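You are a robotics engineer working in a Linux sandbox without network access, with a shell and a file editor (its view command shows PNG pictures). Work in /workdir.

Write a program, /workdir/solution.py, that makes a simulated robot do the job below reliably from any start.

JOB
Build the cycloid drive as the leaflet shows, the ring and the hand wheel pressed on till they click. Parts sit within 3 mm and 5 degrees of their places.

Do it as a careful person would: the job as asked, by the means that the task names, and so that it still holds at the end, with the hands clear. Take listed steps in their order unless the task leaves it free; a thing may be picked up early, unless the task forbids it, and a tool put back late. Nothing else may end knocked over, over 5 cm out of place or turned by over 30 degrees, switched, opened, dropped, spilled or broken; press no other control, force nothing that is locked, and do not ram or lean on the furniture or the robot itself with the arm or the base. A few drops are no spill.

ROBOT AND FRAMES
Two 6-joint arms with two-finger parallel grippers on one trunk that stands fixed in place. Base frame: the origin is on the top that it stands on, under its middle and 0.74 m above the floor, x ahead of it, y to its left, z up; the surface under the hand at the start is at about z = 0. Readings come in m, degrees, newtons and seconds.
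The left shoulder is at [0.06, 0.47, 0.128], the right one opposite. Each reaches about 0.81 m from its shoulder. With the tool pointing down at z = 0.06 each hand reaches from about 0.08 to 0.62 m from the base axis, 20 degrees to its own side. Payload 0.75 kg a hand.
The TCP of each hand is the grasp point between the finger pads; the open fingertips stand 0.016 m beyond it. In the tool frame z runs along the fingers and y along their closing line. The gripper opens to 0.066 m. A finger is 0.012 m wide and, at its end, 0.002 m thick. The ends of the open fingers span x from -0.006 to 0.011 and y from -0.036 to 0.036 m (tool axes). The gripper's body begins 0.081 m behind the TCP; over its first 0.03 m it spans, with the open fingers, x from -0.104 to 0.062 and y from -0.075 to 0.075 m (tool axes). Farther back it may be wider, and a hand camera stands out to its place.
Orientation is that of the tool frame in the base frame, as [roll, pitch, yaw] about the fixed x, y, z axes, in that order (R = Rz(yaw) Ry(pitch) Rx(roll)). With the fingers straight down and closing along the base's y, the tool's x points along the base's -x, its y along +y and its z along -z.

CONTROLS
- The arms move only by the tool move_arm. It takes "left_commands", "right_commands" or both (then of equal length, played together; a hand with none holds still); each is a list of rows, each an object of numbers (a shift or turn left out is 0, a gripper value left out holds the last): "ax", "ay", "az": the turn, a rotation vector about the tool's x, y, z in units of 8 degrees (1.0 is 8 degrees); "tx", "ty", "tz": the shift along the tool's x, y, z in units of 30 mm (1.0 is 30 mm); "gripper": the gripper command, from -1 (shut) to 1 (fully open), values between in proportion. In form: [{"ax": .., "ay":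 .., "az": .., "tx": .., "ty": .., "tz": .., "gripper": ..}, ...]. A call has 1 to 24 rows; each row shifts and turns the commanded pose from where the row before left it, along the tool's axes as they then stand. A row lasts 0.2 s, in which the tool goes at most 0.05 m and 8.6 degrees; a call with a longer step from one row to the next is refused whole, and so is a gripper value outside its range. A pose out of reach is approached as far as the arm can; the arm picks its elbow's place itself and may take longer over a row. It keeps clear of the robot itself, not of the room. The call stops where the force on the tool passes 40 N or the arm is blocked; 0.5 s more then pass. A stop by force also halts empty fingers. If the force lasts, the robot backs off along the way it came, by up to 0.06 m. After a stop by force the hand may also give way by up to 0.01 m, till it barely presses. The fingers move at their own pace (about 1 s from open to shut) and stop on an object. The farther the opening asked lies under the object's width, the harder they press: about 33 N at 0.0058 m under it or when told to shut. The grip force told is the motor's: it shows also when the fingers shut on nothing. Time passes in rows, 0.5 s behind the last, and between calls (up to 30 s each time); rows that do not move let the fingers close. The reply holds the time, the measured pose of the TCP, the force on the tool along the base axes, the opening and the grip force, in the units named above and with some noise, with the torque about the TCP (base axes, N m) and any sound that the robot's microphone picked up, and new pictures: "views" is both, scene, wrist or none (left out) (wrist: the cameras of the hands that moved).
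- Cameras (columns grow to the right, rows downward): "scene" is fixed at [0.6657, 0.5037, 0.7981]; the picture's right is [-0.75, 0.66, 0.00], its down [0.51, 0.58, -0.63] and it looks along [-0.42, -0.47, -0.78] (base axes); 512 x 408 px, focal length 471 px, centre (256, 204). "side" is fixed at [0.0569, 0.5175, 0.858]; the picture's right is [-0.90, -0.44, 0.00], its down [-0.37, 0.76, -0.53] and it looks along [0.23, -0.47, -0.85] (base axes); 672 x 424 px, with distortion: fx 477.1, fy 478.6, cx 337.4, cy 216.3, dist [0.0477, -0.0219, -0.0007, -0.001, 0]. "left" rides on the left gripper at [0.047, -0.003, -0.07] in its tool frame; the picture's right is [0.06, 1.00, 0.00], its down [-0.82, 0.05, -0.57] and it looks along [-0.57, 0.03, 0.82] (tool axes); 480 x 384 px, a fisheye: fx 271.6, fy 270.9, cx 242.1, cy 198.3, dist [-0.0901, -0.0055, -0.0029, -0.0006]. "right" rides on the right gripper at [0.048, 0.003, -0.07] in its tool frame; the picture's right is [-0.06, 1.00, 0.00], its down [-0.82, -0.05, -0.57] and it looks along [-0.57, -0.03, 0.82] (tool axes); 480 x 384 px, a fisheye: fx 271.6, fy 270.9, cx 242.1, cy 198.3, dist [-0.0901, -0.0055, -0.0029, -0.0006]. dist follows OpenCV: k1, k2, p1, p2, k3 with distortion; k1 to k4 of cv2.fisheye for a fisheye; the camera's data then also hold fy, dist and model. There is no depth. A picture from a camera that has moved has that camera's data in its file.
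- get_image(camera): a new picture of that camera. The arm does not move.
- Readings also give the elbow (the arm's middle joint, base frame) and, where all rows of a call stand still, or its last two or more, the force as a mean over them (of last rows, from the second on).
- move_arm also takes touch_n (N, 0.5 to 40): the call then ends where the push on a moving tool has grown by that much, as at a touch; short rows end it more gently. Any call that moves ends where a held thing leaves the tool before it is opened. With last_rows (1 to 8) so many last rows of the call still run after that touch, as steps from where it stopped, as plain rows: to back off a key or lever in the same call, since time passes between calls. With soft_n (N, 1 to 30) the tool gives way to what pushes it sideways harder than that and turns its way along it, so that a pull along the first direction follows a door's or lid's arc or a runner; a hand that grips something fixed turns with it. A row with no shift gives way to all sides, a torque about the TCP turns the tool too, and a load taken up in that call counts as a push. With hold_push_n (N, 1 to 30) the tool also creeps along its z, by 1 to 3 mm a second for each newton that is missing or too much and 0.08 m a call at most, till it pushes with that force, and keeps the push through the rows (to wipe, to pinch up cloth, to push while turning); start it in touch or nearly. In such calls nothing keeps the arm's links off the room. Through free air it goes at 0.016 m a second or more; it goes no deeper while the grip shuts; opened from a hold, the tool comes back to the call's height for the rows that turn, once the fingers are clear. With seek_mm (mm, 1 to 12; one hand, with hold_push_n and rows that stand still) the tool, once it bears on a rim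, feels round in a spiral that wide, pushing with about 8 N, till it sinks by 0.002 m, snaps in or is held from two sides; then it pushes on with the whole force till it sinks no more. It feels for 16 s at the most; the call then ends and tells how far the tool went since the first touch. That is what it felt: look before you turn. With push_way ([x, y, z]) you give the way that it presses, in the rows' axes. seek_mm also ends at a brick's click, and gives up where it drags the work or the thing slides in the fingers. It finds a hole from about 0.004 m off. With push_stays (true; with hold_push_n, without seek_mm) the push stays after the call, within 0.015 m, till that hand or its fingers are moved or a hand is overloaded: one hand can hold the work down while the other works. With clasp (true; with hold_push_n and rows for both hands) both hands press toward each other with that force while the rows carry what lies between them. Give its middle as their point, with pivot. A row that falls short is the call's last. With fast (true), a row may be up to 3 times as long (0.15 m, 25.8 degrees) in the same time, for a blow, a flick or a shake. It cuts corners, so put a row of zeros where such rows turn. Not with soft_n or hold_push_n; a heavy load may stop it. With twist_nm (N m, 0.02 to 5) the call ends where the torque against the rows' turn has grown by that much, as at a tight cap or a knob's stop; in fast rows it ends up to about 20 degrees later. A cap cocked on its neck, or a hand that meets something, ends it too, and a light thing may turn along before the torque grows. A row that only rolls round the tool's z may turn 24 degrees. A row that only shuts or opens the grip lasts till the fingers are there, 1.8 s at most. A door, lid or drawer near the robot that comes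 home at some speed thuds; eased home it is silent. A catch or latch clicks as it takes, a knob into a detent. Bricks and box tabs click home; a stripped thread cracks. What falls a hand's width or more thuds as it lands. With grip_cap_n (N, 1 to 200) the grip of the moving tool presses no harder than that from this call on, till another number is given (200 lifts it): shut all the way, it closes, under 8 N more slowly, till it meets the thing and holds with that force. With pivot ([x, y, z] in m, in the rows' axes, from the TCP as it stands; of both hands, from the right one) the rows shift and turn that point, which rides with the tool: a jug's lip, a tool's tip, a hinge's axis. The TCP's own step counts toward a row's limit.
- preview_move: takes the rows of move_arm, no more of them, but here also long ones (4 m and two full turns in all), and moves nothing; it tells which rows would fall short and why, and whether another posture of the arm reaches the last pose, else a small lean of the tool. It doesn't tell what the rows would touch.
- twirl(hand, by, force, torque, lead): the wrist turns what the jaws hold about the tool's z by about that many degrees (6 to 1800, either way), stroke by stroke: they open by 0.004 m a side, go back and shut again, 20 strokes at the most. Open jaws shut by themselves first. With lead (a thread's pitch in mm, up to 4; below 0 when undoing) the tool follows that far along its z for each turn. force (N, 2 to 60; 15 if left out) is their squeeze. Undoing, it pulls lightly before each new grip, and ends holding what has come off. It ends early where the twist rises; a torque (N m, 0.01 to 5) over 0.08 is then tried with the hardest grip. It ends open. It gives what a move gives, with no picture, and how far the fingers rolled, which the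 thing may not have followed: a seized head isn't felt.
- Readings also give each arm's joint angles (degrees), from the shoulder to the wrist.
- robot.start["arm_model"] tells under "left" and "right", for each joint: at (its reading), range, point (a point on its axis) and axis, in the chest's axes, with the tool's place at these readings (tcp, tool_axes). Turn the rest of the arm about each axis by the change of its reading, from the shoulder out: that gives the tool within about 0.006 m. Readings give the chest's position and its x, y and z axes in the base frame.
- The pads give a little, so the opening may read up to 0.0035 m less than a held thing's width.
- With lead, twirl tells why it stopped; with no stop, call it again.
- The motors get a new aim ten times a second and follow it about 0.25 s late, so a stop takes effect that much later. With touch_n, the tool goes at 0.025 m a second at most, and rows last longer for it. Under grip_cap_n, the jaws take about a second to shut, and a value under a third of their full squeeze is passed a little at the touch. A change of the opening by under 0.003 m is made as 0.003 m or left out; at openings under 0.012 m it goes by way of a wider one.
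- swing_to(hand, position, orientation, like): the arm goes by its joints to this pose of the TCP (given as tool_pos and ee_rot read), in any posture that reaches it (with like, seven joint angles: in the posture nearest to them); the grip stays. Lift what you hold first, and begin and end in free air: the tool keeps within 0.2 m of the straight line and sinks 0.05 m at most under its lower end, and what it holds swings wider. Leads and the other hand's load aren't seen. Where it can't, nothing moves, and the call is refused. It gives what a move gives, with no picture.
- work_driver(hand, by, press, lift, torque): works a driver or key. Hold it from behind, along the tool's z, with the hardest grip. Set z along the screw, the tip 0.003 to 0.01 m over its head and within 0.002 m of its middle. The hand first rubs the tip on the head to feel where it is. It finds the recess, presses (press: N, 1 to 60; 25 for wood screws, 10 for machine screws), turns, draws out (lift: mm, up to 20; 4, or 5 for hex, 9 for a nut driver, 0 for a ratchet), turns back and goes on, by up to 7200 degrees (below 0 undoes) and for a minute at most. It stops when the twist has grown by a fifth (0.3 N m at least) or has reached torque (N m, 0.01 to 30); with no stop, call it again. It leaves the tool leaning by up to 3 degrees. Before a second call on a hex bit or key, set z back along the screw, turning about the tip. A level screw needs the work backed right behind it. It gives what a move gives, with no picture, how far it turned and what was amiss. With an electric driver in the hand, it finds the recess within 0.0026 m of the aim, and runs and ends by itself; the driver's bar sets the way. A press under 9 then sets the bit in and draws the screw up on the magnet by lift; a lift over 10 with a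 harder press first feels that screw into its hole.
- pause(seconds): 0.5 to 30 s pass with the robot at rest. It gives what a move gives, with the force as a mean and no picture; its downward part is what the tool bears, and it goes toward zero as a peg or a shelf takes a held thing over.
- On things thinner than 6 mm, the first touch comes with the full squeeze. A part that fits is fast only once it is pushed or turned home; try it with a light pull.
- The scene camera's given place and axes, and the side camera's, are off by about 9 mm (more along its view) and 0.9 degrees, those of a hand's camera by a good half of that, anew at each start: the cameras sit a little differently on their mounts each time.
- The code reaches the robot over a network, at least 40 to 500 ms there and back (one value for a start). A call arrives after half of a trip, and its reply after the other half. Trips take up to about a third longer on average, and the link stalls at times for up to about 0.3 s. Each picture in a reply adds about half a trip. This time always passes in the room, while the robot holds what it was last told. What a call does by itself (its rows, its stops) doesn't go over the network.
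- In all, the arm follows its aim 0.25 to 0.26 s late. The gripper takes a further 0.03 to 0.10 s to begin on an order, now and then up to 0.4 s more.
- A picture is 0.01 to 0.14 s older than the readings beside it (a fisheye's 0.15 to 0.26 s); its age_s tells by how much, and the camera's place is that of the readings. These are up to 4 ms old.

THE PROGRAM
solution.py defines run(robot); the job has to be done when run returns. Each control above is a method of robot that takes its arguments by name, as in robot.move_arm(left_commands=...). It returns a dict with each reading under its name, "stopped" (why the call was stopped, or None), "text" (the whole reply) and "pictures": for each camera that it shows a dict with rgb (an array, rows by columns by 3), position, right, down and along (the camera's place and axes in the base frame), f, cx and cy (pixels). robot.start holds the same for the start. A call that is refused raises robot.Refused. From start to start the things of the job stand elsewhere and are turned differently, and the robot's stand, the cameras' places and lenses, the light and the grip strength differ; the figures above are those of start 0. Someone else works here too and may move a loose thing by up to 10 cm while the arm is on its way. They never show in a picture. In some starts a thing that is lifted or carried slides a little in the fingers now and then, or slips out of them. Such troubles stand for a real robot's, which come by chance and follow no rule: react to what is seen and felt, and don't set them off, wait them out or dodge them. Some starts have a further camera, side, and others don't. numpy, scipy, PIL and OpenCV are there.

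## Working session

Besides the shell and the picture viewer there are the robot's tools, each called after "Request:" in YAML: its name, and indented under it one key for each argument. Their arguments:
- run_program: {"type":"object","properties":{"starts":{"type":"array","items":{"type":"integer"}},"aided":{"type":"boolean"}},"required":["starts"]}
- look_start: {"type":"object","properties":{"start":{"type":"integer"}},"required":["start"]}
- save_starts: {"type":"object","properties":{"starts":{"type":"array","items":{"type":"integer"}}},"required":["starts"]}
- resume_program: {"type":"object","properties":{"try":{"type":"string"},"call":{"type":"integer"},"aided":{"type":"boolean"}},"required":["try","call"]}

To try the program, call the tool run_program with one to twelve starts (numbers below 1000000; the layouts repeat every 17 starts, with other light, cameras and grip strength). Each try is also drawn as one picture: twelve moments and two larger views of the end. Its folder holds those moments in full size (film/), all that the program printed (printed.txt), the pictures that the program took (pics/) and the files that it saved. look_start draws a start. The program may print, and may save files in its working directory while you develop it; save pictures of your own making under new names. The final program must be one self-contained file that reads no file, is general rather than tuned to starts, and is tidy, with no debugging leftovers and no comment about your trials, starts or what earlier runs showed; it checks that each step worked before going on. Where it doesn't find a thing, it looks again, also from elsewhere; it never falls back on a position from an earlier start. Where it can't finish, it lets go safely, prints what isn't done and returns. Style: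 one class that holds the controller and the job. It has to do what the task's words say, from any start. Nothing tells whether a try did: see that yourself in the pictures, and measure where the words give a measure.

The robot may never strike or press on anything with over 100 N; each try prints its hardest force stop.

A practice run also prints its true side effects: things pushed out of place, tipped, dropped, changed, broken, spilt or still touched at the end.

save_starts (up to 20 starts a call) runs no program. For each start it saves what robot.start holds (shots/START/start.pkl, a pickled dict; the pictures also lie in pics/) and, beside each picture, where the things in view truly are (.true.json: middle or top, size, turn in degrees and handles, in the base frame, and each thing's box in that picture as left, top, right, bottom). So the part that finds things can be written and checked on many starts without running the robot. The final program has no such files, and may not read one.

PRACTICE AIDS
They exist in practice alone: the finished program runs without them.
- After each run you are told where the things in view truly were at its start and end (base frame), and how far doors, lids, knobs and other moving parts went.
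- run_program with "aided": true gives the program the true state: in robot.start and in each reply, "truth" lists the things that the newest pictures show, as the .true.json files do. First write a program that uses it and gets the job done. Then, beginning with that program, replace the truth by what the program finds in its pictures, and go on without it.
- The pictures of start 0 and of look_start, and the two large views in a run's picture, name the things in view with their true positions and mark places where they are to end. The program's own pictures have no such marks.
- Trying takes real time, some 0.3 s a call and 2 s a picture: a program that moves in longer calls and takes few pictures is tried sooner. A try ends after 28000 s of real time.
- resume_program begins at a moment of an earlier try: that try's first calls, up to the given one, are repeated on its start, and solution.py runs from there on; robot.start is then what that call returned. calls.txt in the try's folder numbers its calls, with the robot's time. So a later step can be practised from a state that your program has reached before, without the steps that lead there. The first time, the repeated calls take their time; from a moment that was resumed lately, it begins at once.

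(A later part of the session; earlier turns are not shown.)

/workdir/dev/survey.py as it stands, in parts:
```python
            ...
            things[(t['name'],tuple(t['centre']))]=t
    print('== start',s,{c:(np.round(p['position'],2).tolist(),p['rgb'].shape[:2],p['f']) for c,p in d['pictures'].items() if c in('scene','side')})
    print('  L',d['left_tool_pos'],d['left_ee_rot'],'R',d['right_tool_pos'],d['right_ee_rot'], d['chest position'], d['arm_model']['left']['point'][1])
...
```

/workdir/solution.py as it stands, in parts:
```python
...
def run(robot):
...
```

```bash
cd /workdir; cat > dev/vis0.py <<'E'
import numpy as np, cv2
from types import SimpleNamespace as NS
from scipy.spatial.transform import Rotation as Rot
np.set_printoptions(precision=3, suppress=True, linewidth=170)
MM=1e-3
def pose(p=(0,0,0),rv=(0,0,0)):
    T=np.eye(4); T[:3,:3]=cv2.Rodrigues(np.array(rv,float))[0]; T[:3,3]=p; return T
def twist(x): return pose(x[:3],x[3:6])
def flat(x,y,yaw=0.,z=0.): return pose((x,y,z),(0,0,yaw))
def inv(T):
    I=np.eye(4); I[:3,:3]=T[:3,:3].T; I[:3,3]=-T[:3,:3].T@T[:3,3]; return I
def carry(T,P): return np.asarray(P)@T[:3,:3].T+T[:3,3]
def rotvec(R): return Rot.from_matrix(R[:3,:3]).as_rotvec()
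def untwist(T): return np.r_[T[:3,3],rotvec(T)]
def make_view(pic):
    T=np.eye(4); T[:3,:3]=Rot.from_matrix(np.array([pic['right'],pic['down'],pic['along']]).T).as_matrix(); T[:3,3]=pic['position']
    return NS(rgb=pic['rgb'].astype(np.float32),T=T,f=np.array([pic['f'],pic.get('fy',pic['f'])]),c=np.array([pic['cx'],pic['cy']]),
              dist=np.array(pic.get('dist',np.zeros(5))),fisheye=pic.get('model')=='fisheye')
def project(v,P):
    P=np.asarray(P); k=v.dist
    if v.fisheye:
        r=np.maximum(np.hypot(P[...,0],P[...,1]),1e-9); a=np.minimum(np.arctan2(r,P[...,2]),1.3); s=a*a
        xy=P[...,:2]*(a*(1+s*(k[0]+s*(k[1]+s*(k[2]+s*k[3]))))/r)[...,None]
    else:
        xy=P[...,:2]/np.maximum(P[...,2:],1e-3); x,y=xy[...,0],xy[...,1]; s=np.minimum(x*x+y*y,2.)
        g=1+s*(k[0]+s*(k[1]+s*k[4]))
        xy=np.stack([x*g+2*k[2]*x*y+k[3]*(s+2*x*x),y*g+k[2]*(s+2*y*y)+2*k[3]*x*y],-1)
    return xy*v.f+v.c
def rays(v,uv):
    uv=np.asarray(uv,float).reshape(-1,1,2); K=np.array([[v.f[0],0,v.c[0]],[0,v.f[1],v.c[1]],[0,0,1]])
    xy=(cv2.fisheye.undistortPoints if v.fisheye else cv2.undistortPoints)(uv,K,v.dist).reshape(-1,2)
    d=np.c_[xy,np.ones(len(xy))]; return d/np.linalg.norm(d,axis=1)[:,None]
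def sample(img,uv):
    uv=np.asarray(uv,np.float32); return cv2.remap(img,uv[...,0],uv[...,1],cv2.INTER_CUBIC,borderMode=cv2.BORDER_REPLICATE)
def circle(r,x=0,y=0,n=None):
    n=n or int(np.clip(r*3.5,20,110)); a=np.arange(n)*2*np.pi/n
    return np.c_[x+r*np.cos(a),y+r*np.sin(a)]
def polygon(c,step=3.):
    c=np.array(c,float); out=[]
    for a,b in zip(c,np.roll(c,-1,0)):
        n=max(2,int(np.linalg.norm(b-a)/step)); out.append(a+(b-a)*(np.arange(n)/n)[:,None])
    return np.vstack(out)
def prism(loops,z0,z1,hue=None,edges='tbv'):
    """loops in mm, first is the outline (anticlockwise), the others are holes"""
    loops=[loops[0]]+[l[::-1] for l in loops[1:]]
    lo=loops[0].min(0)-1; img=np.zeros(np.ceil((loops[0].max(0)+1-lo)*5).astype(int)[::-1]+1,np.uint8)
    cv2.fillPoly(img,[np.round((l-lo)*5*16).astype(np.int32) for l in loops],1,shift=4)
    xy=np.vstack(loops)*MM; tan=np.vstack([np.roll(l,-1,0)-np.roll(l,1,0) for l in loops]); tan/=np.linalg.norm(tan,axis=1)[:,None]
    return NS(xy=xy,tan=tan,nrm=np.c_[tan[:,1],-tan[:,0]],z0=z0*MM,z1=z1*MM,img=img,lo=lo*MM,hue=None if hue is None else np.array(hue,np.float32),edges=edges,n0=len(loops[0]),loop=np.concatenate([np.full(len(l),i) for i,l in enumerate(loops)]))
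def hidden(body,P,eye):
    out=np.zeros(len(P),bool); d=eye-P
    for s in body:
        z=np.maximum(P[:,2:]+3e-4,s.z0)+np.linspace(0,1,14)*(s.z1-np.maximum(P[:,2:]+3e-4,s.z0))
        t=(z-P[:,2:])/d[:,2:]
        ij=np.round((P[:,None,:2]+t[...,None]*d[:,None,:2]-s.lo)*5000).astype(int)
        hit=s.img[np.clip(ij[...,1],0,s.img.shape[0]-1),np.clip(ij[...,0],0,s.img.shape[1]-1)]
        out|=hit.any(1)&(P[:,2]+3e-4<s.z1)
    return out
def edges_of(body,eye):
    P,T,N,H,K=[],[],[],[],[]
    for si,s in enumerate(body):
        if s.hue is None: continue
        to=eye[:2]-s.xy; face=(to*s.nrm).sum(1)/np.linalg.norm(to,axis=1)
        z=np.zeros((len(s.xy),1)); tan=np.c_[s.tan,z]; nrm=np.c_[s.nrm,z]
        def add(p,t,n,k): P.append(p);T.append(t);N.append(n);H.append(np.tile(s.hue,(len(p),1)));K.append(np.c_[np.full(len(p),si),np.full(len(p),'tcbv'.index(k[0])),k[1]])
        for kind,m,zz in(('t',face<=0,s.z1),('c',face>0,s.z1),('b',face>0,s.z0)):
            if kind in s.edges: add(np.c_[s.xy,z+zz][m],tan[m],nrm[m],(kind,s.loop[m]))
        if 'v' in s.edges:
            f=face[:s.n0]; g=np.roll(f,-1)
            for i in np.nonzero(f*g<0)[0]:
                j=(i+1)%s.n0; w=f[i]/(f[i]-g[i]); zs=np.arange(s.z0+1.5*MM,s.z1-MM,1.5*MM); o=np.ones((len(zs),1))
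                add(np.c_[o*(s.xy[i]*(1-w)+s.xy[j]*w),zs],o*[0,0,1.],o*(nrm[i]*(1-w)+nrm[j]*w),('v',np.zeros(len(zs))))
    return NS(P=np.vstack(P),T=np.vstack(T),N=np.vstack(N),hue=np.vstack(H),kind=np.vstack(K).astype(int))
def find_edges(v,e,T,span,floor=6.):
    uv=project(v,carry(T,e.P)); t=project(v,carry(T,e.P+1e-4*e.T))-uv; n=np.c_[t[:,1],-t[:,0]]; n/=np.linalg.norm(n,axis=1)[:,None]+1e-12
    n*=np.sign(((project(v,carry(T,e.P+1e-4*e.N))-uv)*n).sum(1))[:,None]
    step=0.5 if span<6 else 1.; s=np.arange(-span-1.5,span+1.51,step); side=np.c_[-n[:,1],n[:,0]]
    line=uv[:,None]+s[None,:,None]*n[:,None]
    prof=sum(sample(v.rgb,line+k*side[:,None]) for k in(-1,0,1))/3
    f=(prof*e.hue[:,None]).sum(2); w=int(round(1/step)); g=(f[:,:-2*w]-f[:,2*w:])/2; s=s[w:-w]
    peak=(g[:,1:-1]>=g[:,:-2])&(g[:,1:-1]>g[:,2:])
    sc=np.where(peak,g[:,1:-1],0)*np.exp(-0.5*(s[1:-1]/span)**2); i=sc.argmax(1)+1; r=np.arange(len(i))
    a,b,c=g[r,i-1],g[r,i],g[r,i+1]; off=s[i]+step*np.clip(0.5*(a-c)/np.minimum(a-2*b+c,-1e-6),-1,1)
    return uv,n,off,np.where(sc.max(1)>0,b,0)
def subset(e,m): return NS(**{k:x[m] for k,x in vars(e).items()})
def draw(v,e,T,path=None,sc=2,ok=None):
    im=cv2.resize((255*(v.rgb[...,::-1]/255)**0.7).astype(np.uint8),None,fx=sc,fy=sc,interpolation=cv2.INTER_CUBIC)
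    for k,p in enumerate((project(v,carry(T,e.P))+0.5)*sc-0.5): cv2.circle(im,tuple(np.round(p*16).astype(int)),12,(0,0,255) if ok is None or ok[k] else (255,0,0),-1,cv2.LINE_AA,4)
    return im
DARK=(-.33,-.34,-.33); LIGHT=(.33,.34,.33)
def fit(v,body,T,spans=(25,12,6,3,2,2),mask=None,sig=(.02,.02,.02,.1,.1,.1),floor=6.):
    T0=T; x=np.zeros(6)
    for span in spans:
        T=T0@twist(x); eye=inv(T)[:3,3]; e=edges_of(body,eye); e=subset(e,~hidden(body,e.P+4e-4*e.N,eye))
        uv=project(v,carry(T,e.P)); ij=np.clip(np.round(uv).astype(int),0,[479,383])
        m=(uv>3).all(1)&(uv<[476,380]).all(1)&(np.linalg.norm(uv-v.c,axis=1)<245)
        if mask is not None: m&=mask[ij[:,1],ij[:,0]]==0
        e=subset(e,m)
        if m.sum()<12: return None
        uv,n,off,g=find_edges(v,e,T,span); goal=uv+n*off[:,None]
        res=lambda x:((project(v,carry(T0@twist(x),e.P))-goal)*n).sum(1)
        for it in range(4):
            r=res(x); J=np.stack([(res(x+d*1e-5)-r)/1e-5 for d in np.eye(6)],1)
            s=max(0.3,span/6); w=(g>floor)/(1+(r/s)**2)/s**2
            H=J.T@(w[:,None]*J)+np.diag(1/np.square(sig)); x=x-np.linalg.solve(H,J.T@(w*r)+x/np.square(sig))
    r=res(x); ok=(g>floor)&(abs(r)<1)
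    return NS(T=T0@twist(x),e=e,r=r,ok=ok,g=g,cov=np.linalg.inv(H),goal=goal,n=n)
E
cat > dev/fitbase.py <<'E'
import sys,pickle; sys.path.insert(0,'dev')
from vis0 import *
plate=prism([polygon([(-62,-62),(62,-62),(62,62),(-62,62)])],0,6,DARK,'tb')
pins=[prism([circle(3.5,45*np.cos(a),45*np.sin(a))],6,36) for a in np.arange(7)*2*np.pi/7]+[prism([circle(3)],6,28)]
body=[plate]+pins
out={}
for run,B in(('007_start0',flat(.311,-.031,np.radians(-90))),('007_start13',flat(.323,.016,np.radians(-95)))):
    L=pickle.load(open(f'runs/{run}/log.pkl','rb')); ims=[]
    for h in('right','left'):
        st=np.stack([l[2]['pictures'][h]['rgb'].mean(2) for l in L if l[1]==h and l[0]=='rand'])
        mask=cv2.dilate(cv2.morphologyEx((np.percentile(st,85,axis=0)<85).astype(np.uint8),cv2.MORPH_CLOSE,np.ones((9,9))),np.ones((9,9)))
        corr=np.eye(4)
        for i,l in enumerate(L):
            if l[1]!=h: continue
            v=make_view(l[2]['pictures'][h])
            best=None
            for T0 in (inv(v.T@corr)@B,inv(v.T)@B):
              for d in ((0,0),(.015,0),(-.015,0),(0,.015),(0,-.015)):
                f=fit(v,body,T0@flat(*d),mask=mask)
                if f is not None and (best is None or f.ok.mean()>best.ok.mean()+.02): best=f
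                if best is not None and best.ok.mean()>.9: break
              if best is not None and best.ok.mean()>.9: break
            f=best; C=B@inv(f.T); d=untwist(inv(v.T)@C)
            if f.ok.mean()>.8: corr=inv(v.T)@C
            out[run,i]=(h,l[0],v.T,C,f.ok.mean(),f.cov,l[2],l[3],mask)
            if l[0]=='rand' and i%3==0 and run.endswith('0'): print(h,i,f.ok.sum(),'%.2f %.2f'%(f.ok.mean(),f.r[f.ok].std()),d[:3]*1e3,np.degrees(d[3:]),np.sqrt(np.diag(f.cov))*[1e3,1e3,1e3,57,57,57])
            if i in(0,1,2,20,63,64):
                e=f.e; ok=f.ok
                im=draw(v,e,f.T,sc=1.3,ok=ok)
                for a in np.arange(7)*2*np.pi/7:
                    p=project(v,carry(f.T,[.045*np.cos(a),.045*np.sin(a),.036])); cv2.circle(im,tuple(np.round(((p+.5)*1.3-.5)*16).astype(int)),16,(0,0,255),-1,cv2.LINE_AA,4)
                ims.append(im)
    if run.endswith('0'): cv2.imwrite('dev/g.png',np.vstack([np.hstack(ims[:3]),np.hstack(ims[3:])]))
pickle.dump(out,open('dev/basefits.pkl','wb'))
E
time python3 dev/fitbase.py
```

```text
right 0 128 0.96 0.21 [-11.093   4.301   5.309] [ 1.984 -0.591  1.265] [0.041 0.047 0.184 0.188 0.141 0.054]
right 3 142 1.00 0.27 [-10.263   6.627   6.466] [ 1.083 -2.239  0.518] [0.052 0.04  0.067 0.07  0.115 0.044]
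right 6 99 0.93 0.30 [-12.083   2.381   6.518] [-0.556  1.976  2.629] [0.088 0.061 0.182 0.13  0.117 0.079]
right 9 108 0.83 0.35 [-10.269   9.595   4.639] [2.705 0.358 1.977] [0.106 0.066 0.145 0.124 0.093 0.074]
right 12 119 0.89 0.39 [-12.611   3.597   5.939] [-0.257  1.802  2.997] [0.08  0.052 0.138 0.137 0.107 0.069]
right 15 126 0.91 0.12 [-10.372   9.292   4.065] [ 2.163 -0.047  0.879] [0.073 0.056 0.152 0.218 0.234 0.062]
right 18 155 0.99 0.21 [-9.232  5.762  5.967] [ 1.609 -1.689  0.426] [0.047 0.052 0.115 0.106 0.15  0.051]
right 21 138 0.92 0.14 [-10.719   6.649   4.192] [1.577 0.68  1.08 ] [0.054 0.057 0.128 0.209 0.161 0.057]
right 24 123 0.90 0.29 [-8.46  13.786 12.158] [ 2.944 -2.996 -0.124] [0.048 0.1   0.141 0.085 0.146 0.073]
right 27 153 0.93 0.16 [-2.388  9.682  5.403] [ 1.436 -2.376 -0.17 ] [0.076 0.061 0.282 0.304 0.297 0.069]
left 63 128 0.99 0.15 [-3.289 -2.722 -0.413] [-2.393  5.391 -1.363] [0.04  0.06  0.15  0.24  0.101 0.044]
left 66 142 0.99 0.15 [ 0.338 10.331 -4.435] [1.233 4.857 0.066] [0.037 0.052 0.084 0.13  0.093 0.041]
left 69 125 0.98 0.14 [-3.834  4.848 -3.917] [-0.645  5.598 -0.362] [0.035 0.047 0.112 0.132 0.104 0.043]
left 72 84 0.97 0.32 [-7.089  2.846 -5.496] [-1.64   1.852 -1.076] [0.072 0.119 0.109 0.14  0.282 0.138]
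left 75 142 0.99 0.19 [-4.943 -3.487 -4.001] [-3.488  4.65  -1.102] [0.038 0.044 0.122 0.113 0.126 0.043]
left 78 49 1.00 0.19 [ 2.907 -8.358 -2.073] [-0.019  4.418 -0.233] [0.903 1.026 5.118 0.87  4.911 0.942]
left 81 104 1.00 0.19 [ 0.021  8.147 -2.82 ] [ 2.221  5.029 -0.616] [0.216 0.116 0.395 0.202 0.277 0.14 ]
left 84 99 1.00 0.19 [ 0.36   7.992 -3.488] [1.24  4.116 0.425] [0.135 0.071 0.187 0.154 0.109 0.076]
left 87 105 0.98 0.24 [ 0.149  4.252 -2.283] [2.326 4.069 0.31 ] [0.142 0.056 0.158 0.13  0.089 0.064]
left 90 79 1.00 0.17 [-2.427 -1.232 -3.135] [-1.826  4.728  0.057] [0.222 0.123 0.36  0.226 0.13  0.08 ]
real	0m21.607s
user	0m17.817s
sys	0m1.009s
```

View /workdir/dev/g.png

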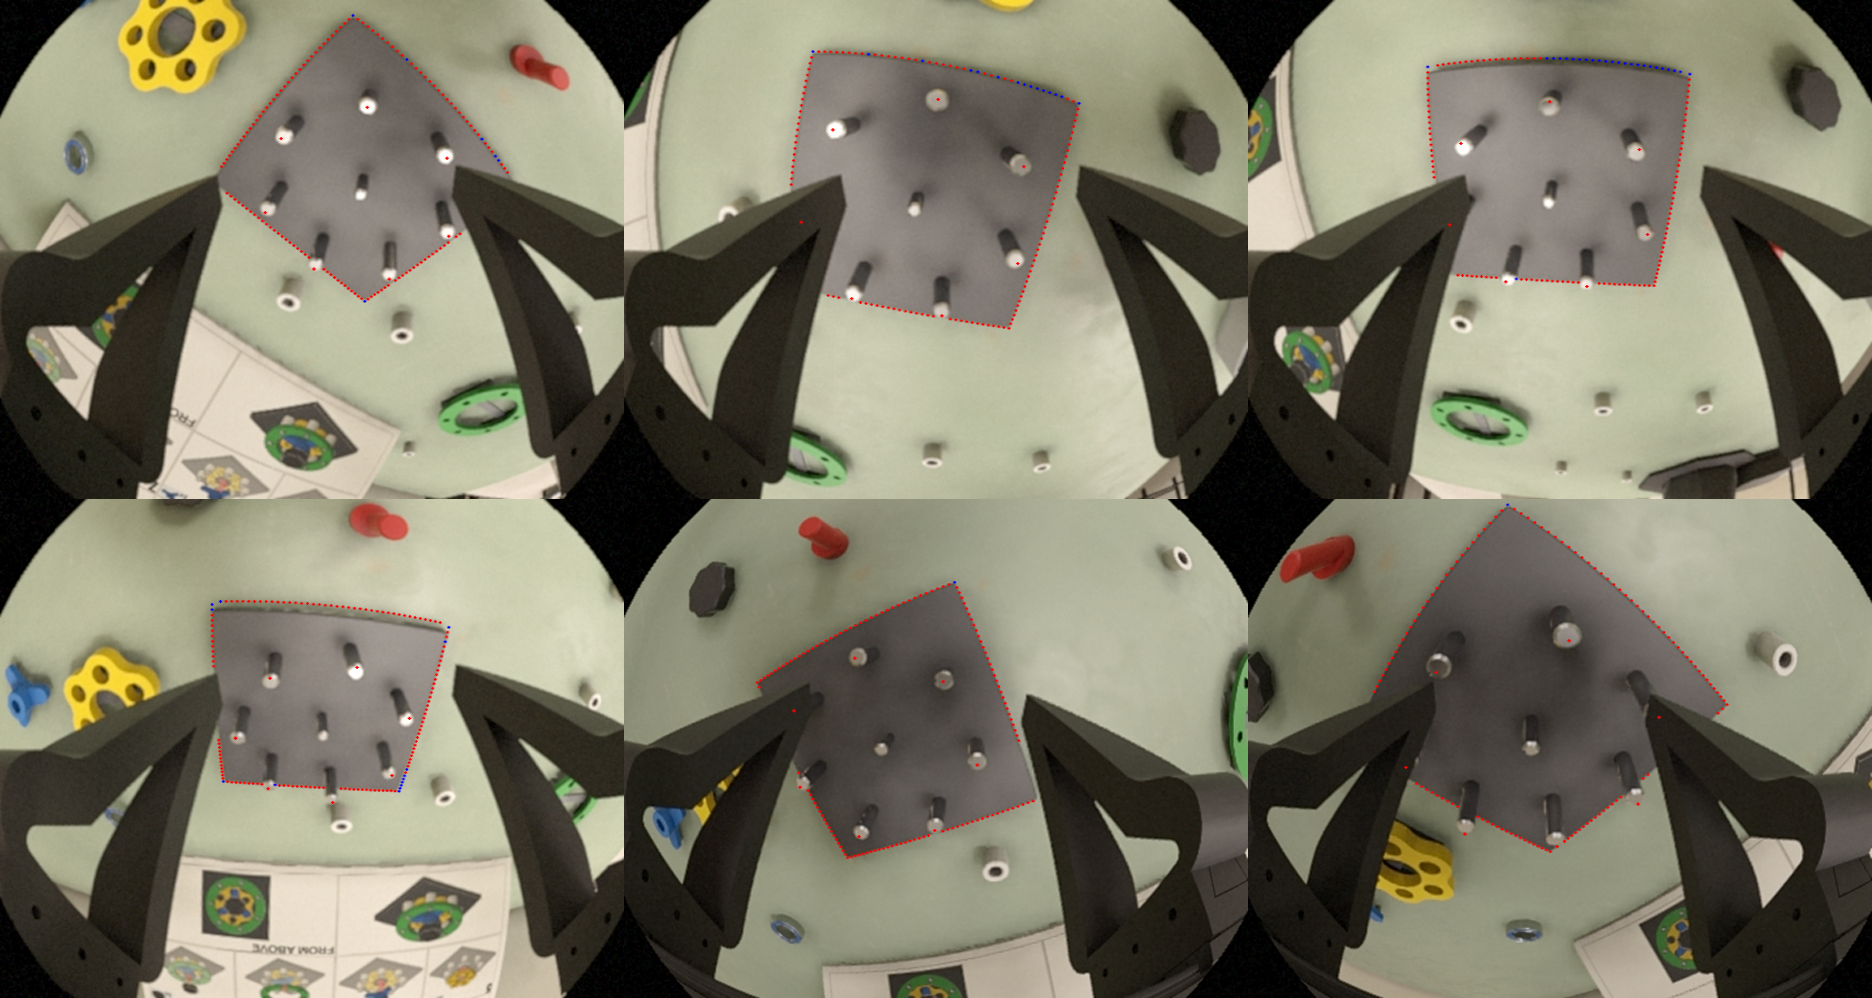

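```bash
cd /workdir; python3 - <<'E'
import pickle,cv2,numpy as np
def crop(run,i,c,sc):
    L=pickle.load(open(f'runs/{run}/log.pkl','rb'))
    t,cam,r=L[i][:3]
    im=r['pictures'][cam]['rgb'][c[1]:c[3],c[0]:c[2],::-1]
    im=cv2.resize(im,None,fx=sc,fy=sc,interpolation=cv2.INTER_CUBIC)
    return cv2.rotate((255*(im/255.)**0.7).astype(np.uint8),cv2.ROTATE_180)
a=np.hstack([crop('007_start0',2,(130,30,350,230),4),crop('007_start0',64,(130,70,350,270),4)])
b=np.hstack([crop('005_start1',18,(150,90,370,290),4),crop('007_start13',100,(130,50,350,250),4)])
cv2.imwrite('dev/g.png',np.vstack([a,b]))
E
```

```text
(no output)
```

View /workdir/dev/g.png

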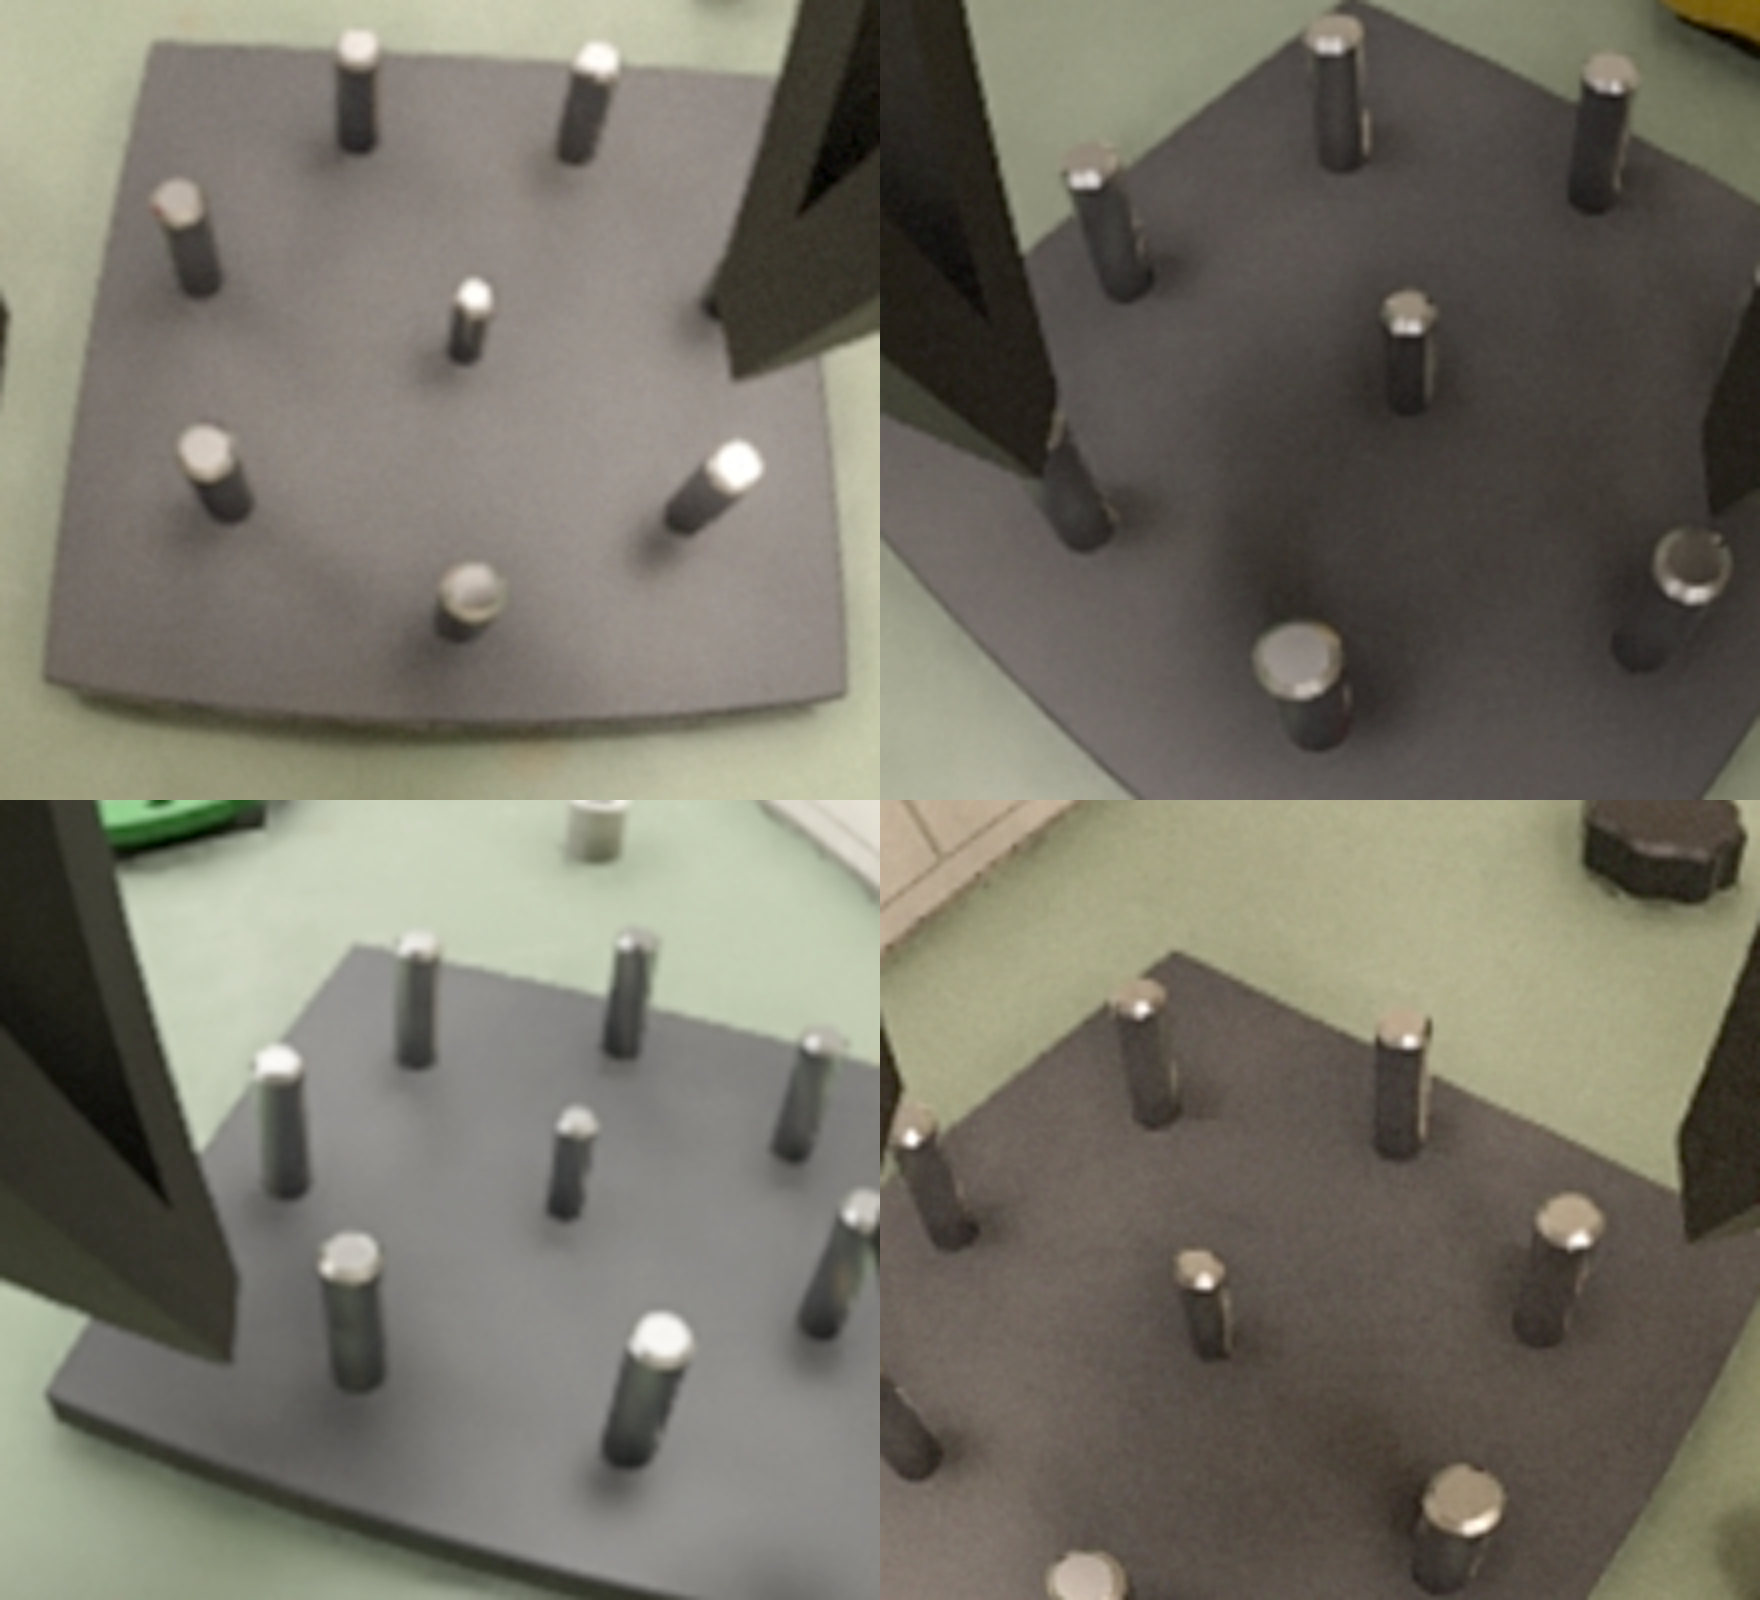

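```bash
cd /workdir; cat > dev/fitbase2.py <<'E'
import sys,pickle; sys.path.insert(0,'dev')
from vis0 import *
out=pickle.load(open('dev/basefits.pkl','rb'))
Bs={'007_start0':flat(.311,-.031,np.radians(-90)),'007_start13':flat(.323,.016,np.radians(-95))}
names=['thick','R','rtop','ztop','rfoot','c_rtop','c_ztop','c_rfoot','zbot']
p=np.array([6,45,3.4,35.4,3.5,2.6,28,2.7,0.])
def make(p):
    b=[prism([polygon([(-62,-62),(62,-62),(62,62),(-62,62)])],p[8],p[0],DARK,'tb')]
    for a in list(np.arange(7)*2*np.pi/7)+[None]:
        x,y=(0,0) if a is None else (p[1]*np.cos(a),p[1]*np.sin(a)); q=p[5:8] if a is None else p[2:5]
        b+=[prism([circle(q[0],x,y,16)],q[1]-1,q[1],LIGHT,'tc'),prism([circle(q[2],x,y,16)],p[0],q[1]-1,DARK,'b')]
    return b
Ts={k:inv(o[3])@Bs[k[0]] for k,o in out.items()}
for it in range(4):
    body=make(p); A=np.zeros((len(p),)*2); bb=np.zeros(len(p)); st={}
    for k,o in out.items():
        if it<3 and (o[1]!='rand' or o[4]<.8): continue
        v=make_view(o[6]['pictures'][o[0]]); f=fit(v,body,Ts[k],spans=(4,3,2,2) if it==0 or o[1]!='rand' else (2,2),mask=o[8],floor=4); Ts[k]=f.T
        out[k]=o[:3]+(Bs[k[0]]@inv(f.T),f.ok.mean(),f.cov)+o[6:]
        e=f.e; s=e.kind[:,0]; kd=e.kind[:,1]; Z=np.array([0,0,1.]); top=(s%2==1)&(s<15); foot=(s>0)&(s%2==0)&(s<15)
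        ang=((s-1)//2)*2*np.pi/7; rad=np.c_[np.cos(ang),np.sin(ang),0*ang]
        D=[(((s==0)&(kd==0))|foot|(s==16))[:,None]*Z,(top|foot)[:,None]*rad,top[:,None]*e.N,top[:,None]*Z,foot[:,None]*e.N,(s==15)[:,None]*e.N,(s==15)[:,None]*Z,(s==16)[:,None]*e.N,((s==0)&(kd==2))[:,None]*Z]
        res=lambda T,P:((project(v,carry(T,P))-f.goal)*f.n).sum(1); r=res(f.T,e.P)
        Jp=np.stack([(res(f.T@twist(d*1e-5),e.P)-r)/1e-5 for d in np.eye(6)],1); Js=np.stack([(res(f.T,e.P+d*1e-5)-r)/1e-2 for d in D],1)
        w=(f.g>4)/(1+(r/.5)**2); Hp=Jp.T@(w[:,None]*Jp); X=Js-Jp@np.linalg.solve(Hp,Jp.T@(w[:,None]*Js))
        A+=X.T@(w[:,None]*X); bb+=X.T@(w*r)
        for nm,m in(('pt',(s==0)&(kd==0)),('pb',(s==0)&(kd==2)),('topfar',top&(kd==0)),('topnear',top&(kd==1)),('foot',foot)): st.setdefault(nm,[]).append(r[m&(f.g>4)])
    if it<3: p=p-np.linalg.solve(A+np.eye(len(p)),bb)*1.3
    print(dict(zip(names,p.round(2).tolist())),{k:(np.median(np.concatenate(x)).round(2).item(),(1.48*np.median(abs(np.concatenate(x)))).round(2).item()) for k,x in st.items()})
pickle.dump(out,open('dev/basefits2.pkl','wb'))
for k,o in out.items():
    if k[0].endswith('t0') and o[0]=='right' and o[1]=='seq':
        d=untwist(o[3]@inv(o[2])); print(k[1],'%.2f'%o[4],(o[2][:3,3]*1e3).round(1),((o[3]-o[2])[:3,3]*1e3).round(1),np.degrees(d[3:]).round(2),o[6]['right_joint angles'])
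E
time python3 dev/fitbase2.py
```

```text
{'thick': 6.83, 'R': 45.05, 'rtop': 3.32, 'ztop': 34.78, 'rfoot': 3.51, 'c_rtop': 2.4, 'c_ztop': 27.9, 'c_rfoot': 2.48, 'zbot': -0.12} {'pt': (-0.03, 0.19), 'pb': (0.02, 0.22), 'topfar': (0.67, 1.2), 'topnear': (-0.38, 1.14), 'foot': (0.22, 0.55)}
{'thick': 7.56, 'R': 45.06, 'rtop': 3.41, 'ztop': 33.46, 'rfoot': 3.5, 'c_rtop': 2.37, 'c_ztop': 27.47, 'c_rfoot': 2.43, 'zbot': 0.91} {'pt': (-0.06, 0.18), 'pb': (0.04, 0.19), 'topfar': (0.22, 0.5), 'topnear': (-0.4, 0.73), 'foot': (0.2, 0.42)}
{'thick': 7.63, 'R': 45.05, 'rtop': 3.46, 'ztop': 33.35, 'rfoot': 3.51, 'c_rtop': 2.37, 'c_ztop': 27.48, 'c_rfoot': 2.46, 'zbot': 0.94} {'pt': (-0.01, 0.14), 'pb': (-0.01, 0.17), 'topfar': (-0.02, 0.29), 'topnear': (-0.11, 0.47), 'foot': (0.05, 0.32)}
{'thick': 7.63, 'R': 45.05, 'rtop': 3.46, 'ztop': 33.35, 'rfoot': 3.51, 'c_rtop': 2.37, 'c_ztop': 27.48, 'c_rfoot': 2.46, 'zbot': 0.94} {'pt': (0.02, 0.15), 'pb': (-0.01, 0.24), 'topfar': (-0.18, 0.73), 'topnear': (-0.35, 1.08), 'foot': (-0.01, 0.41)}
30 0.61 [267.1 -97.  139.5] [ 8.9 -2.3 -1.2] [-0.12  0.91 -2.09] [60.8, 23.2, 0.0, 87.3, -0.6, 60.8, 0.4]
31 0.74 [263.5 -95.7 138.9] [10.2 -2.5  0.1] [-0.39  1.33 -1.84] [61.2, 23.2, 0.0, 87.4, -0.5, 60.8, 1.1]
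32 0.59 [258.2 -93.1 138.6] [ 8.9 -1.8 -2. ] [-0.07  0.94 -2.25] [61.9, 23.2, 0.0, 87.5, -0.6, 60.7, 2.0]
33 0.59 [262.4 -95.5 138.8] [ 8.2 -1.3 -2.7] [-0.06  0.78 -2.48] [61.4, 23.1, 0.0, 87.6, -0.6, 60.7, 1.3]
34 0.78 [267.5 -98.7 138.5] [10.2 -2.7  0.3] [-0.33  1.35 -1.78] [60.6, 23.1, 0.0, 87.7, -0.5, 60.7, 0.5]
35 0.80 [ 272.8 -102.   138.5] [10.6 -2.8  0.5] [-0.26  1.53 -1.79] [59.8, 23.0, 0.0, 87.8, -0.3, 60.6, -0.4]
36 0.83 [ 278.6 -105.8  138.6] [10.6 -2.5  0.6] [-0.29  1.55 -1.77] [58.9, 23.0, 0.0, 87.8, -0.2, 60.6, -1.3]
37 0.82 [ 274.8 -103.5  138.9] [10.4 -2.8  0.1] [-0.22  1.49 -1.79] [59.5, 23.0, 0.0, 87.8, -0.1, 60.6, -0.8]
38 0.79 [ 269.3 -100.3  139. ] [10.2 -2.8  0.1] [-0.3   1.37 -1.79] [60.3, 23.0, 0.0, 87.8, -0.2, 60.6, 0.1]
39 0.78 [270.3 -97.6 143. ] [10.7 -2.8  0.4] [-0.38  1.57 -1.63] [60.3, 22.9, 0.0, 87.0, -0.2, 60.9, 0.2]
40 0.83 [272.9 -92.3 149.3] [11.  -3.1  0.7] [-0.32  1.59 -1.6 ] [60.3, 23.2, 0.0, 85.2, -0.2, 61.5, 0.2]
41 0.83 [271.9 -94.  146.8] [11.2 -3.1  0.7] [-0.27  1.65 -1.6 ] [60.3, 23.2, 0.0, 85.8, -0.2, 61.4, 0.2]
42 0.80 [269.4 -99.  139.5] [10.5 -2.7  0. ] [-0.28  1.52 -1.79] [60.3, 23.2, 0.0, 87.4, -0.3, 60.8, 0.2]
43 0.75 [ 265.8 -104.7  137.1] [10.4 -2.4  0.4] [-0.29  1.4  -1.92] [60.4, 22.2, 0.0, 89.4, -0.3, 60.1, 0.2]
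44 0.55 [ 263.  -109.5  137.1] [ 7.9 -0.3 -2.4] [-0.19  0.67 -2.71] [60.4, 21.2, 0.0, 91.0, -0.3, 59.4, 0.2]
45 0.82 [ 264.7 -107.   141.3] [10.5 -3.   0.3] [-0.24  1.54 -1.81] [60.4, 21.2, 0.0, 90.1, -0.3, 59.7, 0.2]
46 0.86 [ 267.  -102.6  147.8] [11.  -3.   0.8] [-0.32  1.63 -1.7 ] [60.4, 21.2, 0.0, 88.7, -0.3, 60.2, 0.2]
47 0.87 [ 267.4 -102.1  151.8] [10.7 -3.   0.3] [-0.27  1.58 -1.68] [60.4, 21.2, 0.0, 87.9, -0.3, 61.2, 0.2]
48 0.88 [ 267.4 -102.3  154.4] [10.8 -3.   0.3] [-0.23  1.65 -1.64] [60.4, 21.2, 0.0, 87.4, -0.3, 62.2, 0.2]
49 0.88 [ 267.9 -101.1  154.2] [10.8 -3.   0.6] [-0.27  1.6  -1.66] [60.4, 21.2, 0.0, 87.4, -0.3, 61.7, 0.2]
50 0.87 [ 268.6 -100.   152.2] [10.9 -3.2  0.4] [-0.19  1.63 -1.62] [60.4, 21.2, 0.0, 87.7, -0.3, 60.6, 0.2]
51 0.85 [268.7 -99.9 147.3] [10.6 -2.8  0.8] [-0.35  1.52 -1.69] [60.4, 21.5, 0.0, 88.3, -0.3, 59.6, 0.2]
52 0.83 [ 268.3 -100.4  140.9] [11.  -3.3  1.2] [-0.27  1.6  -1.67] [60.4, 21.8, 0.0, 89.1, -0.3, 58.6, 0.2]
53 0.80 [ 267.8 -101.5  140.7] [11.  -2.8  0.9] [-0.37  1.64 -1.71] [60.4, 21.9, 0.0, 89.1, -0.3, 59.0, 0.2]
54 0.83 [ 266.9 -103.2  141.4] [10.5 -3.   0.5] [-0.32  1.53 -1.76] [60.4, 21.9, 0.0, 89.0, -0.3, 59.9, 0.2]
55 0.75 [ 269.2 -104.6  141.8] [10.3 -2.4  0. ] [-0.23  1.5  -1.87] [60.2, 21.8, 0.0, 89.0, 0.3, 59.9, -3.3]
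56 0.73 [ 272.2 -105.   143.7] [ 9.4 -1.9 -0.3] [-0.13  1.42 -1.94] [60.0, 21.8, 0.0, 88.6, 0.9, 60.3, -6.5]
57 0.86 [ 271.  -104.5  143.9] [10.5 -2.6  0.5] [-0.26  1.56 -1.68] [60.0, 21.8, 0.0, 88.5, 0.3, 60.3, -3.4]
58 0.85 [ 268.4 -102.2  144.1] [11.1 -3.8  0.4] [-0.29  1.72 -1.6 ] [60.3, 21.8, 0.0, 88.5, -0.4, 60.2, 0.3]
59 0.85 [ 266.  -100.5  144.4] [10.5 -3.5  0. ] [-0.25  1.44 -1.7 ] [60.5, 21.8, 0.0, 88.5, -1.1, 60.2, 3.5]
60 0.66 [262.5 -98.1 144.3] [ 9.5 -2.9  0. ] [-0.55  1.01 -1.85] [60.9, 21.8, 0.0, 88.4, -1.9, 60.3, 7.4]
61 0.85 [264.4 -99.3 144.4] [10.9 -3.7  0.6] [-0.28  1.57 -1.73] [60.7, 21.8, 0.0, 88.4, -1.2, 60.2, 4.2]
62 0.84 [ 267.4 -101.7  144.7] [10.7 -2.8  0.3] [-0.24  1.51 -1.7 ] [60.4, 21.8, 0.0, 88.4, -0.3, 60.2, 0.2]
real	0m12.138s
user	0m11.322s
sys	0m0.346s
```

```bash
cd /workdir; cat > dev/kin0.py <<'E'
import numpy as np
from vis0 import *
SH={'left':np.array([0.06,0.47,0.128]),'right':np.array([0.06,-0.47,0.128])}
def rz(a): c,s=np.cos(a),np.sin(a); return np.array([[c,-s,0],[s,c,0],[0,0,1]])
def ry(a): c,s=np.cos(a),np.sin(a); return np.array([[c,0,s],[0,1,0],[-s,0,c]])
UP=np.array([0.05955,0,0.3]); L2=0.3; L3=0.19975
def chain(h,q):
    R1=rz(q[0]); R2=R1@ry(q[1]); R3=R2@ry(q[2]); R4=R3@rz(q[3]); R5=R4@ry(q[4]); R6=R5@rz(q[5])
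    S=SH[h]; E=S+R2@UP; W=E+R3[:,2]*L2; T=np.eye(4); T[:3,:3]=R6; T[:3,3]=W+R6[:,2]*L3
    return T,np.array([R1[:,2],R1[:,1],R1[:,1],R3[:,2],R4[:,1],R5[:,2]]),np.array([S,S,E,W,W,W])
def fk(h,q): return chain(h,q)[0]
def ik(h,T):
    w=T[:3,3]-T[:3,2]*L3-SH[h]; a=np.arctan2(w[1],w[0]); r=np.hypot(w[0],w[1]); d=np.linalg.norm(w); L1=np.linalg.norm(UP); off=np.arctan2(UP[0],UP[2])
    bend=np.arccos(np.clip((d*d-L1*L1-L2*L2)/(2*L1*L2),-1,1))
    q2=np.arctan2(r,w[2])-np.arctan2(L2*np.sin(bend),L1+L2*np.cos(bend))-off; q3=bend+off
    M=(rz(a)@ry(q2+q3)).T@T[:3,:3]
    return np.array([a,q2,q3,np.arctan2(M[1,2],M[0,2]),np.arccos(M[2,2]),np.arctan2(M[2,1],-M[2,0])])
def read_T(r,h):
    T=np.eye(4); T[:3,:3]=Rot.from_euler('xyz',r[h+'_ee_rot'],degrees=True).as_matrix(); T[:3,3]=r[h+'_tool_pos']; return T
def read_q(r,h):
    s=1 if h=='right' else -1
    return np.radians(np.array(r[h+'_joint angles'])[[0,1,3,4,5,6]]*[s,1,1,s,1,s])
E
cat > dev/fitbase3.py <<'E'
import sys,pickle; sys.path.insert(0,'dev')
from kin0 import *
out=pickle.load(open('dev/basefits2.pkl','rb'))
Bs={'007_start0':flat(.311,-.031,np.radians(-90)),'007_start13':flat(.323,.016,np.radians(-95))}
body=[prism([polygon([(-62,-62),(62,-62),(62,62),(-62,62)])],3.3,10,DARK,'tb')]
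for a in list(np.arange(7)*2*np.pi/7)+[None]:
    x,y=(0,0) if a is None else (45*np.cos(a),45*np.sin(a)); q=(2.4,29.8,2.5) if a is None else (3.45,35.7,3.5)
    body+=[prism([circle(q[0],x,y,16)],q[1]-1,q[1],LIGHT,'tc'),prism([circle(q[2],x,y,16)],10,q[1]-1,DARK,'b')]
dq=[];dp=[];mt=[]
for k,o in out.items():
    v=make_view(o[6]['pictures'][o[0]]); T0=inv(o[3])@Bs[k[0]]@flat(0,0,0,-.0024)
    f=max((fit(v,body,T0,spans=s,mask=o[8],floor=4) for s in((8,6,6,4,4,3,2,2),(4,4,4,3,3,2,2))),key=lambda f:f.ok.mean())
    out[k]=o[:3]+(Bs[k[0]]@inv(f.T),f.ok.mean(),f.cov)+o[6:]
    h=o[0]; T=read_T(o[6],h); q=read_q(o[6],h); dq.append(np.degrees(ik(h,T)-q)); dp.append((fk(h,q)-T)[:3,3]*1e3); mt.append(np.r_[h=='left',untwist(inv(T)@v.T)])
pickle.dump(out,open('dev/basefits3.pkl','wb'))
print(np.mean(dq,0),np.std(dq,0),np.mean(dp,0),np.std(dp,0)); mt=np.array(mt)
for s in(0,1): print(mt[mt[:,0]==s].mean(0)*1e3,mt[mt[:,0]==s].std(0)*1e3)
print(np.percentile([o[4] for o in out.values()],[2,10,50,90]))
E
python3 dev/fitbase3.py
cat > dev/errmodel.py <<'E'
import sys,pickle; sys.path.insert(0,'dev')
from kin0 import *
from scipy.optimize import least_squares
out=pickle.load(open('dev/basefits3.pkl','rb'))
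Bs={'007_start0':flat(.311,-.031,np.radians(-90)),'007_start13':flat(.323,.016,np.radians(-95))}
G=np.array([0,0,-1.])
def regs(h,q):
    T,ax,pt=chain(h,q); m=lambda i,v:ax[i]@np.cross(v,G)
    up=pt[2]-pt[1]; fo=pt[3]-pt[2]; z=T[:3,2]*.1; x=T[:3,0]*.1
    return [(1,m(1,up)),(1,m(1,fo)),(2,m(2,fo)),(2,m(2,z)),(3,m(3,z)),(4,m(4,z)),(3,m(3,x)),(4,m(4,x)),(5,m(5,x))],[(3,m(3,z)),(4,m(4,z))]
for run in Bs:
  for h in('right','left'):
    D=[o for k,o in out.items() if k[0]==run and o[0]==h and o[4]>.78]
    Q=[ik(h,read_T(o[6],h)) for o in D]; M=[inv(fk(h,q))@o[2] for q,o in zip(Q,D)]; RG=[regs(h,q) for q in Q]
    Ls=[np.linalg.cholesky(np.linalg.inv(o[5]*4+np.diag([3e-4]*3+[1e-3]*3)**2)).T for o in D]
    for mode in(0,1,2):
        def errs(x):
            E=[]
            for o,q,m,(rg,sg) in zip(D,Q,M,RG):
                q=q+x[:6]
                if mode>0:
                    for (i,val),c in zip(rg,x[15:24]): q[i]+=c*val
                if mode>1:
                    for (i,val),c in zip(sg,x[24:26]): q[i]+=c*np.tanh(val/.005)
                C=fk(h,q)@m@twist(x[6:12]); B=Bs[run]@flat(*x[12:15])
                E.append(untwist(inv(inv(o[3])@Bs[run])@inv(C)@B))
            return np.array(E)
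        sig=np.r_[[.05]*6,[.005]*3,[.01]*3,3e-4,3e-4,5e-3,[.3]*9,.05,.05]
        s=least_squares(lambda x:np.r_[np.concatenate([L@e for L,e in zip(Ls,errs(x))]),x/sig],np.zeros(26),x_scale=sig,loss='soft_l1',max_nfev=8)
        E=errs(s.x); x=s.x; n=sum(o[1]=='rand' for o in D)
        print(run,h,mode,'rand',(E[:n].std(0)*[1e3,1e3,1e3,57,57,57]).round(2),'seq',(E[n:].std(0)*[1e3,1e3,1e3,57,57,57]).round(2))
        if mode>0: print('    off',np.degrees(x[:6]).round(1),'mount',(x[6:9]*1e3).round(1),np.degrees(x[9:12]).round(1),'flex',np.degrees(x[15:]).round(1))
E
time python3 dev/errmodel.py
```

```text
[-0.004 -0.018  0.02  -0.004 -0.039 -0.003] [0.036 0.04  0.062 0.05  0.062 0.073] [-0.03   0.029 -0.063] [0.268 0.225 0.301]
[   0.      47.125    2.728  -69.898 -468.126 -497.749 1573.253] [0.    0.482 0.531 0.236 1.259 0.883 1.154]
[1000.      47.604   -2.859  -69.03  -491.064 -462.144 1458.483] [0.    0.259 0.338 0.147 0.933 1.379 0.772]
[0.722 0.784 0.859 0.953]
007_start0 right 0 rand [4.65 1.83 1.42 0.37 0.42 0.14] seq [0.3  0.15 0.25 0.08 0.08 0.05]
007_start0 right 1 rand [5.45 2.17 1.66 0.33 0.37 0.18] seq [0.33 0.15 0.27 0.07 0.08 0.06]
    off [-1.5 -0.  -0.3  1.1  1.2 -0.1] mount [-1.7  1.7  0.4] [ 0.  -0.1 -0. ] flex [ 1.4  0.9 -2.2 -1.5  0.3  0.2  2.2 -1.3 -0.1  0.   0. ]
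007_start0 right 2 rand [5.8  2.35 1.65 0.38 0.4  0.21] seq [0.37 0.19 0.27 0.08 0.08 0.06]
    off [-1.4 -0.  -0.3  1.   1.1 -0.1] mount [-1.4  1.4  0.4] [ 0. -0. -0.] flex [ 1.4  0.7 -1.9 -1.5  0.   0.1  2.1 -1.5 -0.   0.1 -0.1]
007_start0 left 0 rand [3.74 4.36 3.15 0.55 0.65 0.34] seq [0.24 0.38 0.2  0.23 0.11 0.07]
007_start0 left 1 rand [4.29 5.24 4.19 0.75 0.91 0.45] seq [0.25 0.43 0.26 0.23 0.12 0.08]
    off [ 0.7 -0.2 -0.   0.5  0.1 -0.2] mount [ 0.2  0.  -0.1] [0. 0. 0.] flex [-1.4 -1.8 -0.1  0.   0.1  0.1 -0.1 -0.5  0.   0.   0. ]
007_start0 left 2 rand [4.25 5.22 4.19 0.75 0.9  0.45] seq [0.25 0.42 0.26 0.23 0.12 0.08]
    off [ 0.7 -0.2 -0.   0.5  0.1 -0.2] mount [ 0.2  0.  -0.1] [0. 0. 0.] flex [-1.4 -1.8 -0.2 -0.   0.1  0.1 -0.1 -0.4  0.   0.   0.1]
007_start13 right 0 rand [1.82 2.37 1.45 0.19 0.46 0.29] seq [0.3  0.24 0.29 0.07 0.08 0.11]
007_start13 right 1 rand [1.42 2.81 0.96 0.26 0.42 0.23] seq [0.39 0.32 0.31 0.07 0.08 0.1 ]
    off [-1.  -0.2  0.1  2.4 -0.2  1.9] mount [ 0.4 -0.5 -0.4] [0.  0.  0.1] flex [ 0.7 -1.8  1.4 -0.2  0.3  0.1 -1.5 -0.4  0.1  0.   0. ]
007_start13 right 2 rand [1.68 2.84 0.88 0.36 0.4  0.23] seq [0.39 0.25 0.32 0.08 0.07 0.1 ]
    off [-1.  -0.2  0.1  2.3 -0.2  1.9] mount [ 0.4 -0.5 -0.4] [0.  0.  0.1] flex [ 1.  -1.4  1.4 -0.2  0.2  0.1 -1.3 -0.5  0.1  0.3 -0. ]
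007_start13 left 0 rand [2.04 4.96 1.46 0.43 0.35 0.16] seq [0.15 0.26 0.22 0.18 0.1  0.04]
007_start13 left 1 rand [1.49 4.81 1.54 0.37 0.32 0.23] seq [0.16 0.28 0.25 0.18 0.1  0.04]
    off [-0.9  0.4 -0.5  0.6 -0.9  0.8] mount [-0.3  0.2  0.7] [-0. -0.  0.] flex [ 2.   3.8 -5.6 -0.1 -0.4 -0.3  1.6  3.5  0.   0.   0. ]
007_start13 left 2 rand [1.59 4.33 1.55 0.5  0.42 0.21] seq [0.13 0.22 0.25 0.18 0.1  0.05]
    off [-1.   0.4 -0.5  0.5 -0.9  0.8] mount [-0.3  0.2  0.7] [-0. -0.  0.] flex [ 2.   3.9 -5.4 -0.  -0.3 -0.2  1.4  3.5  0.  -0.4 -0.1]
real	0m19.806s
user	0m16.873s
sys	0m0.204s
```

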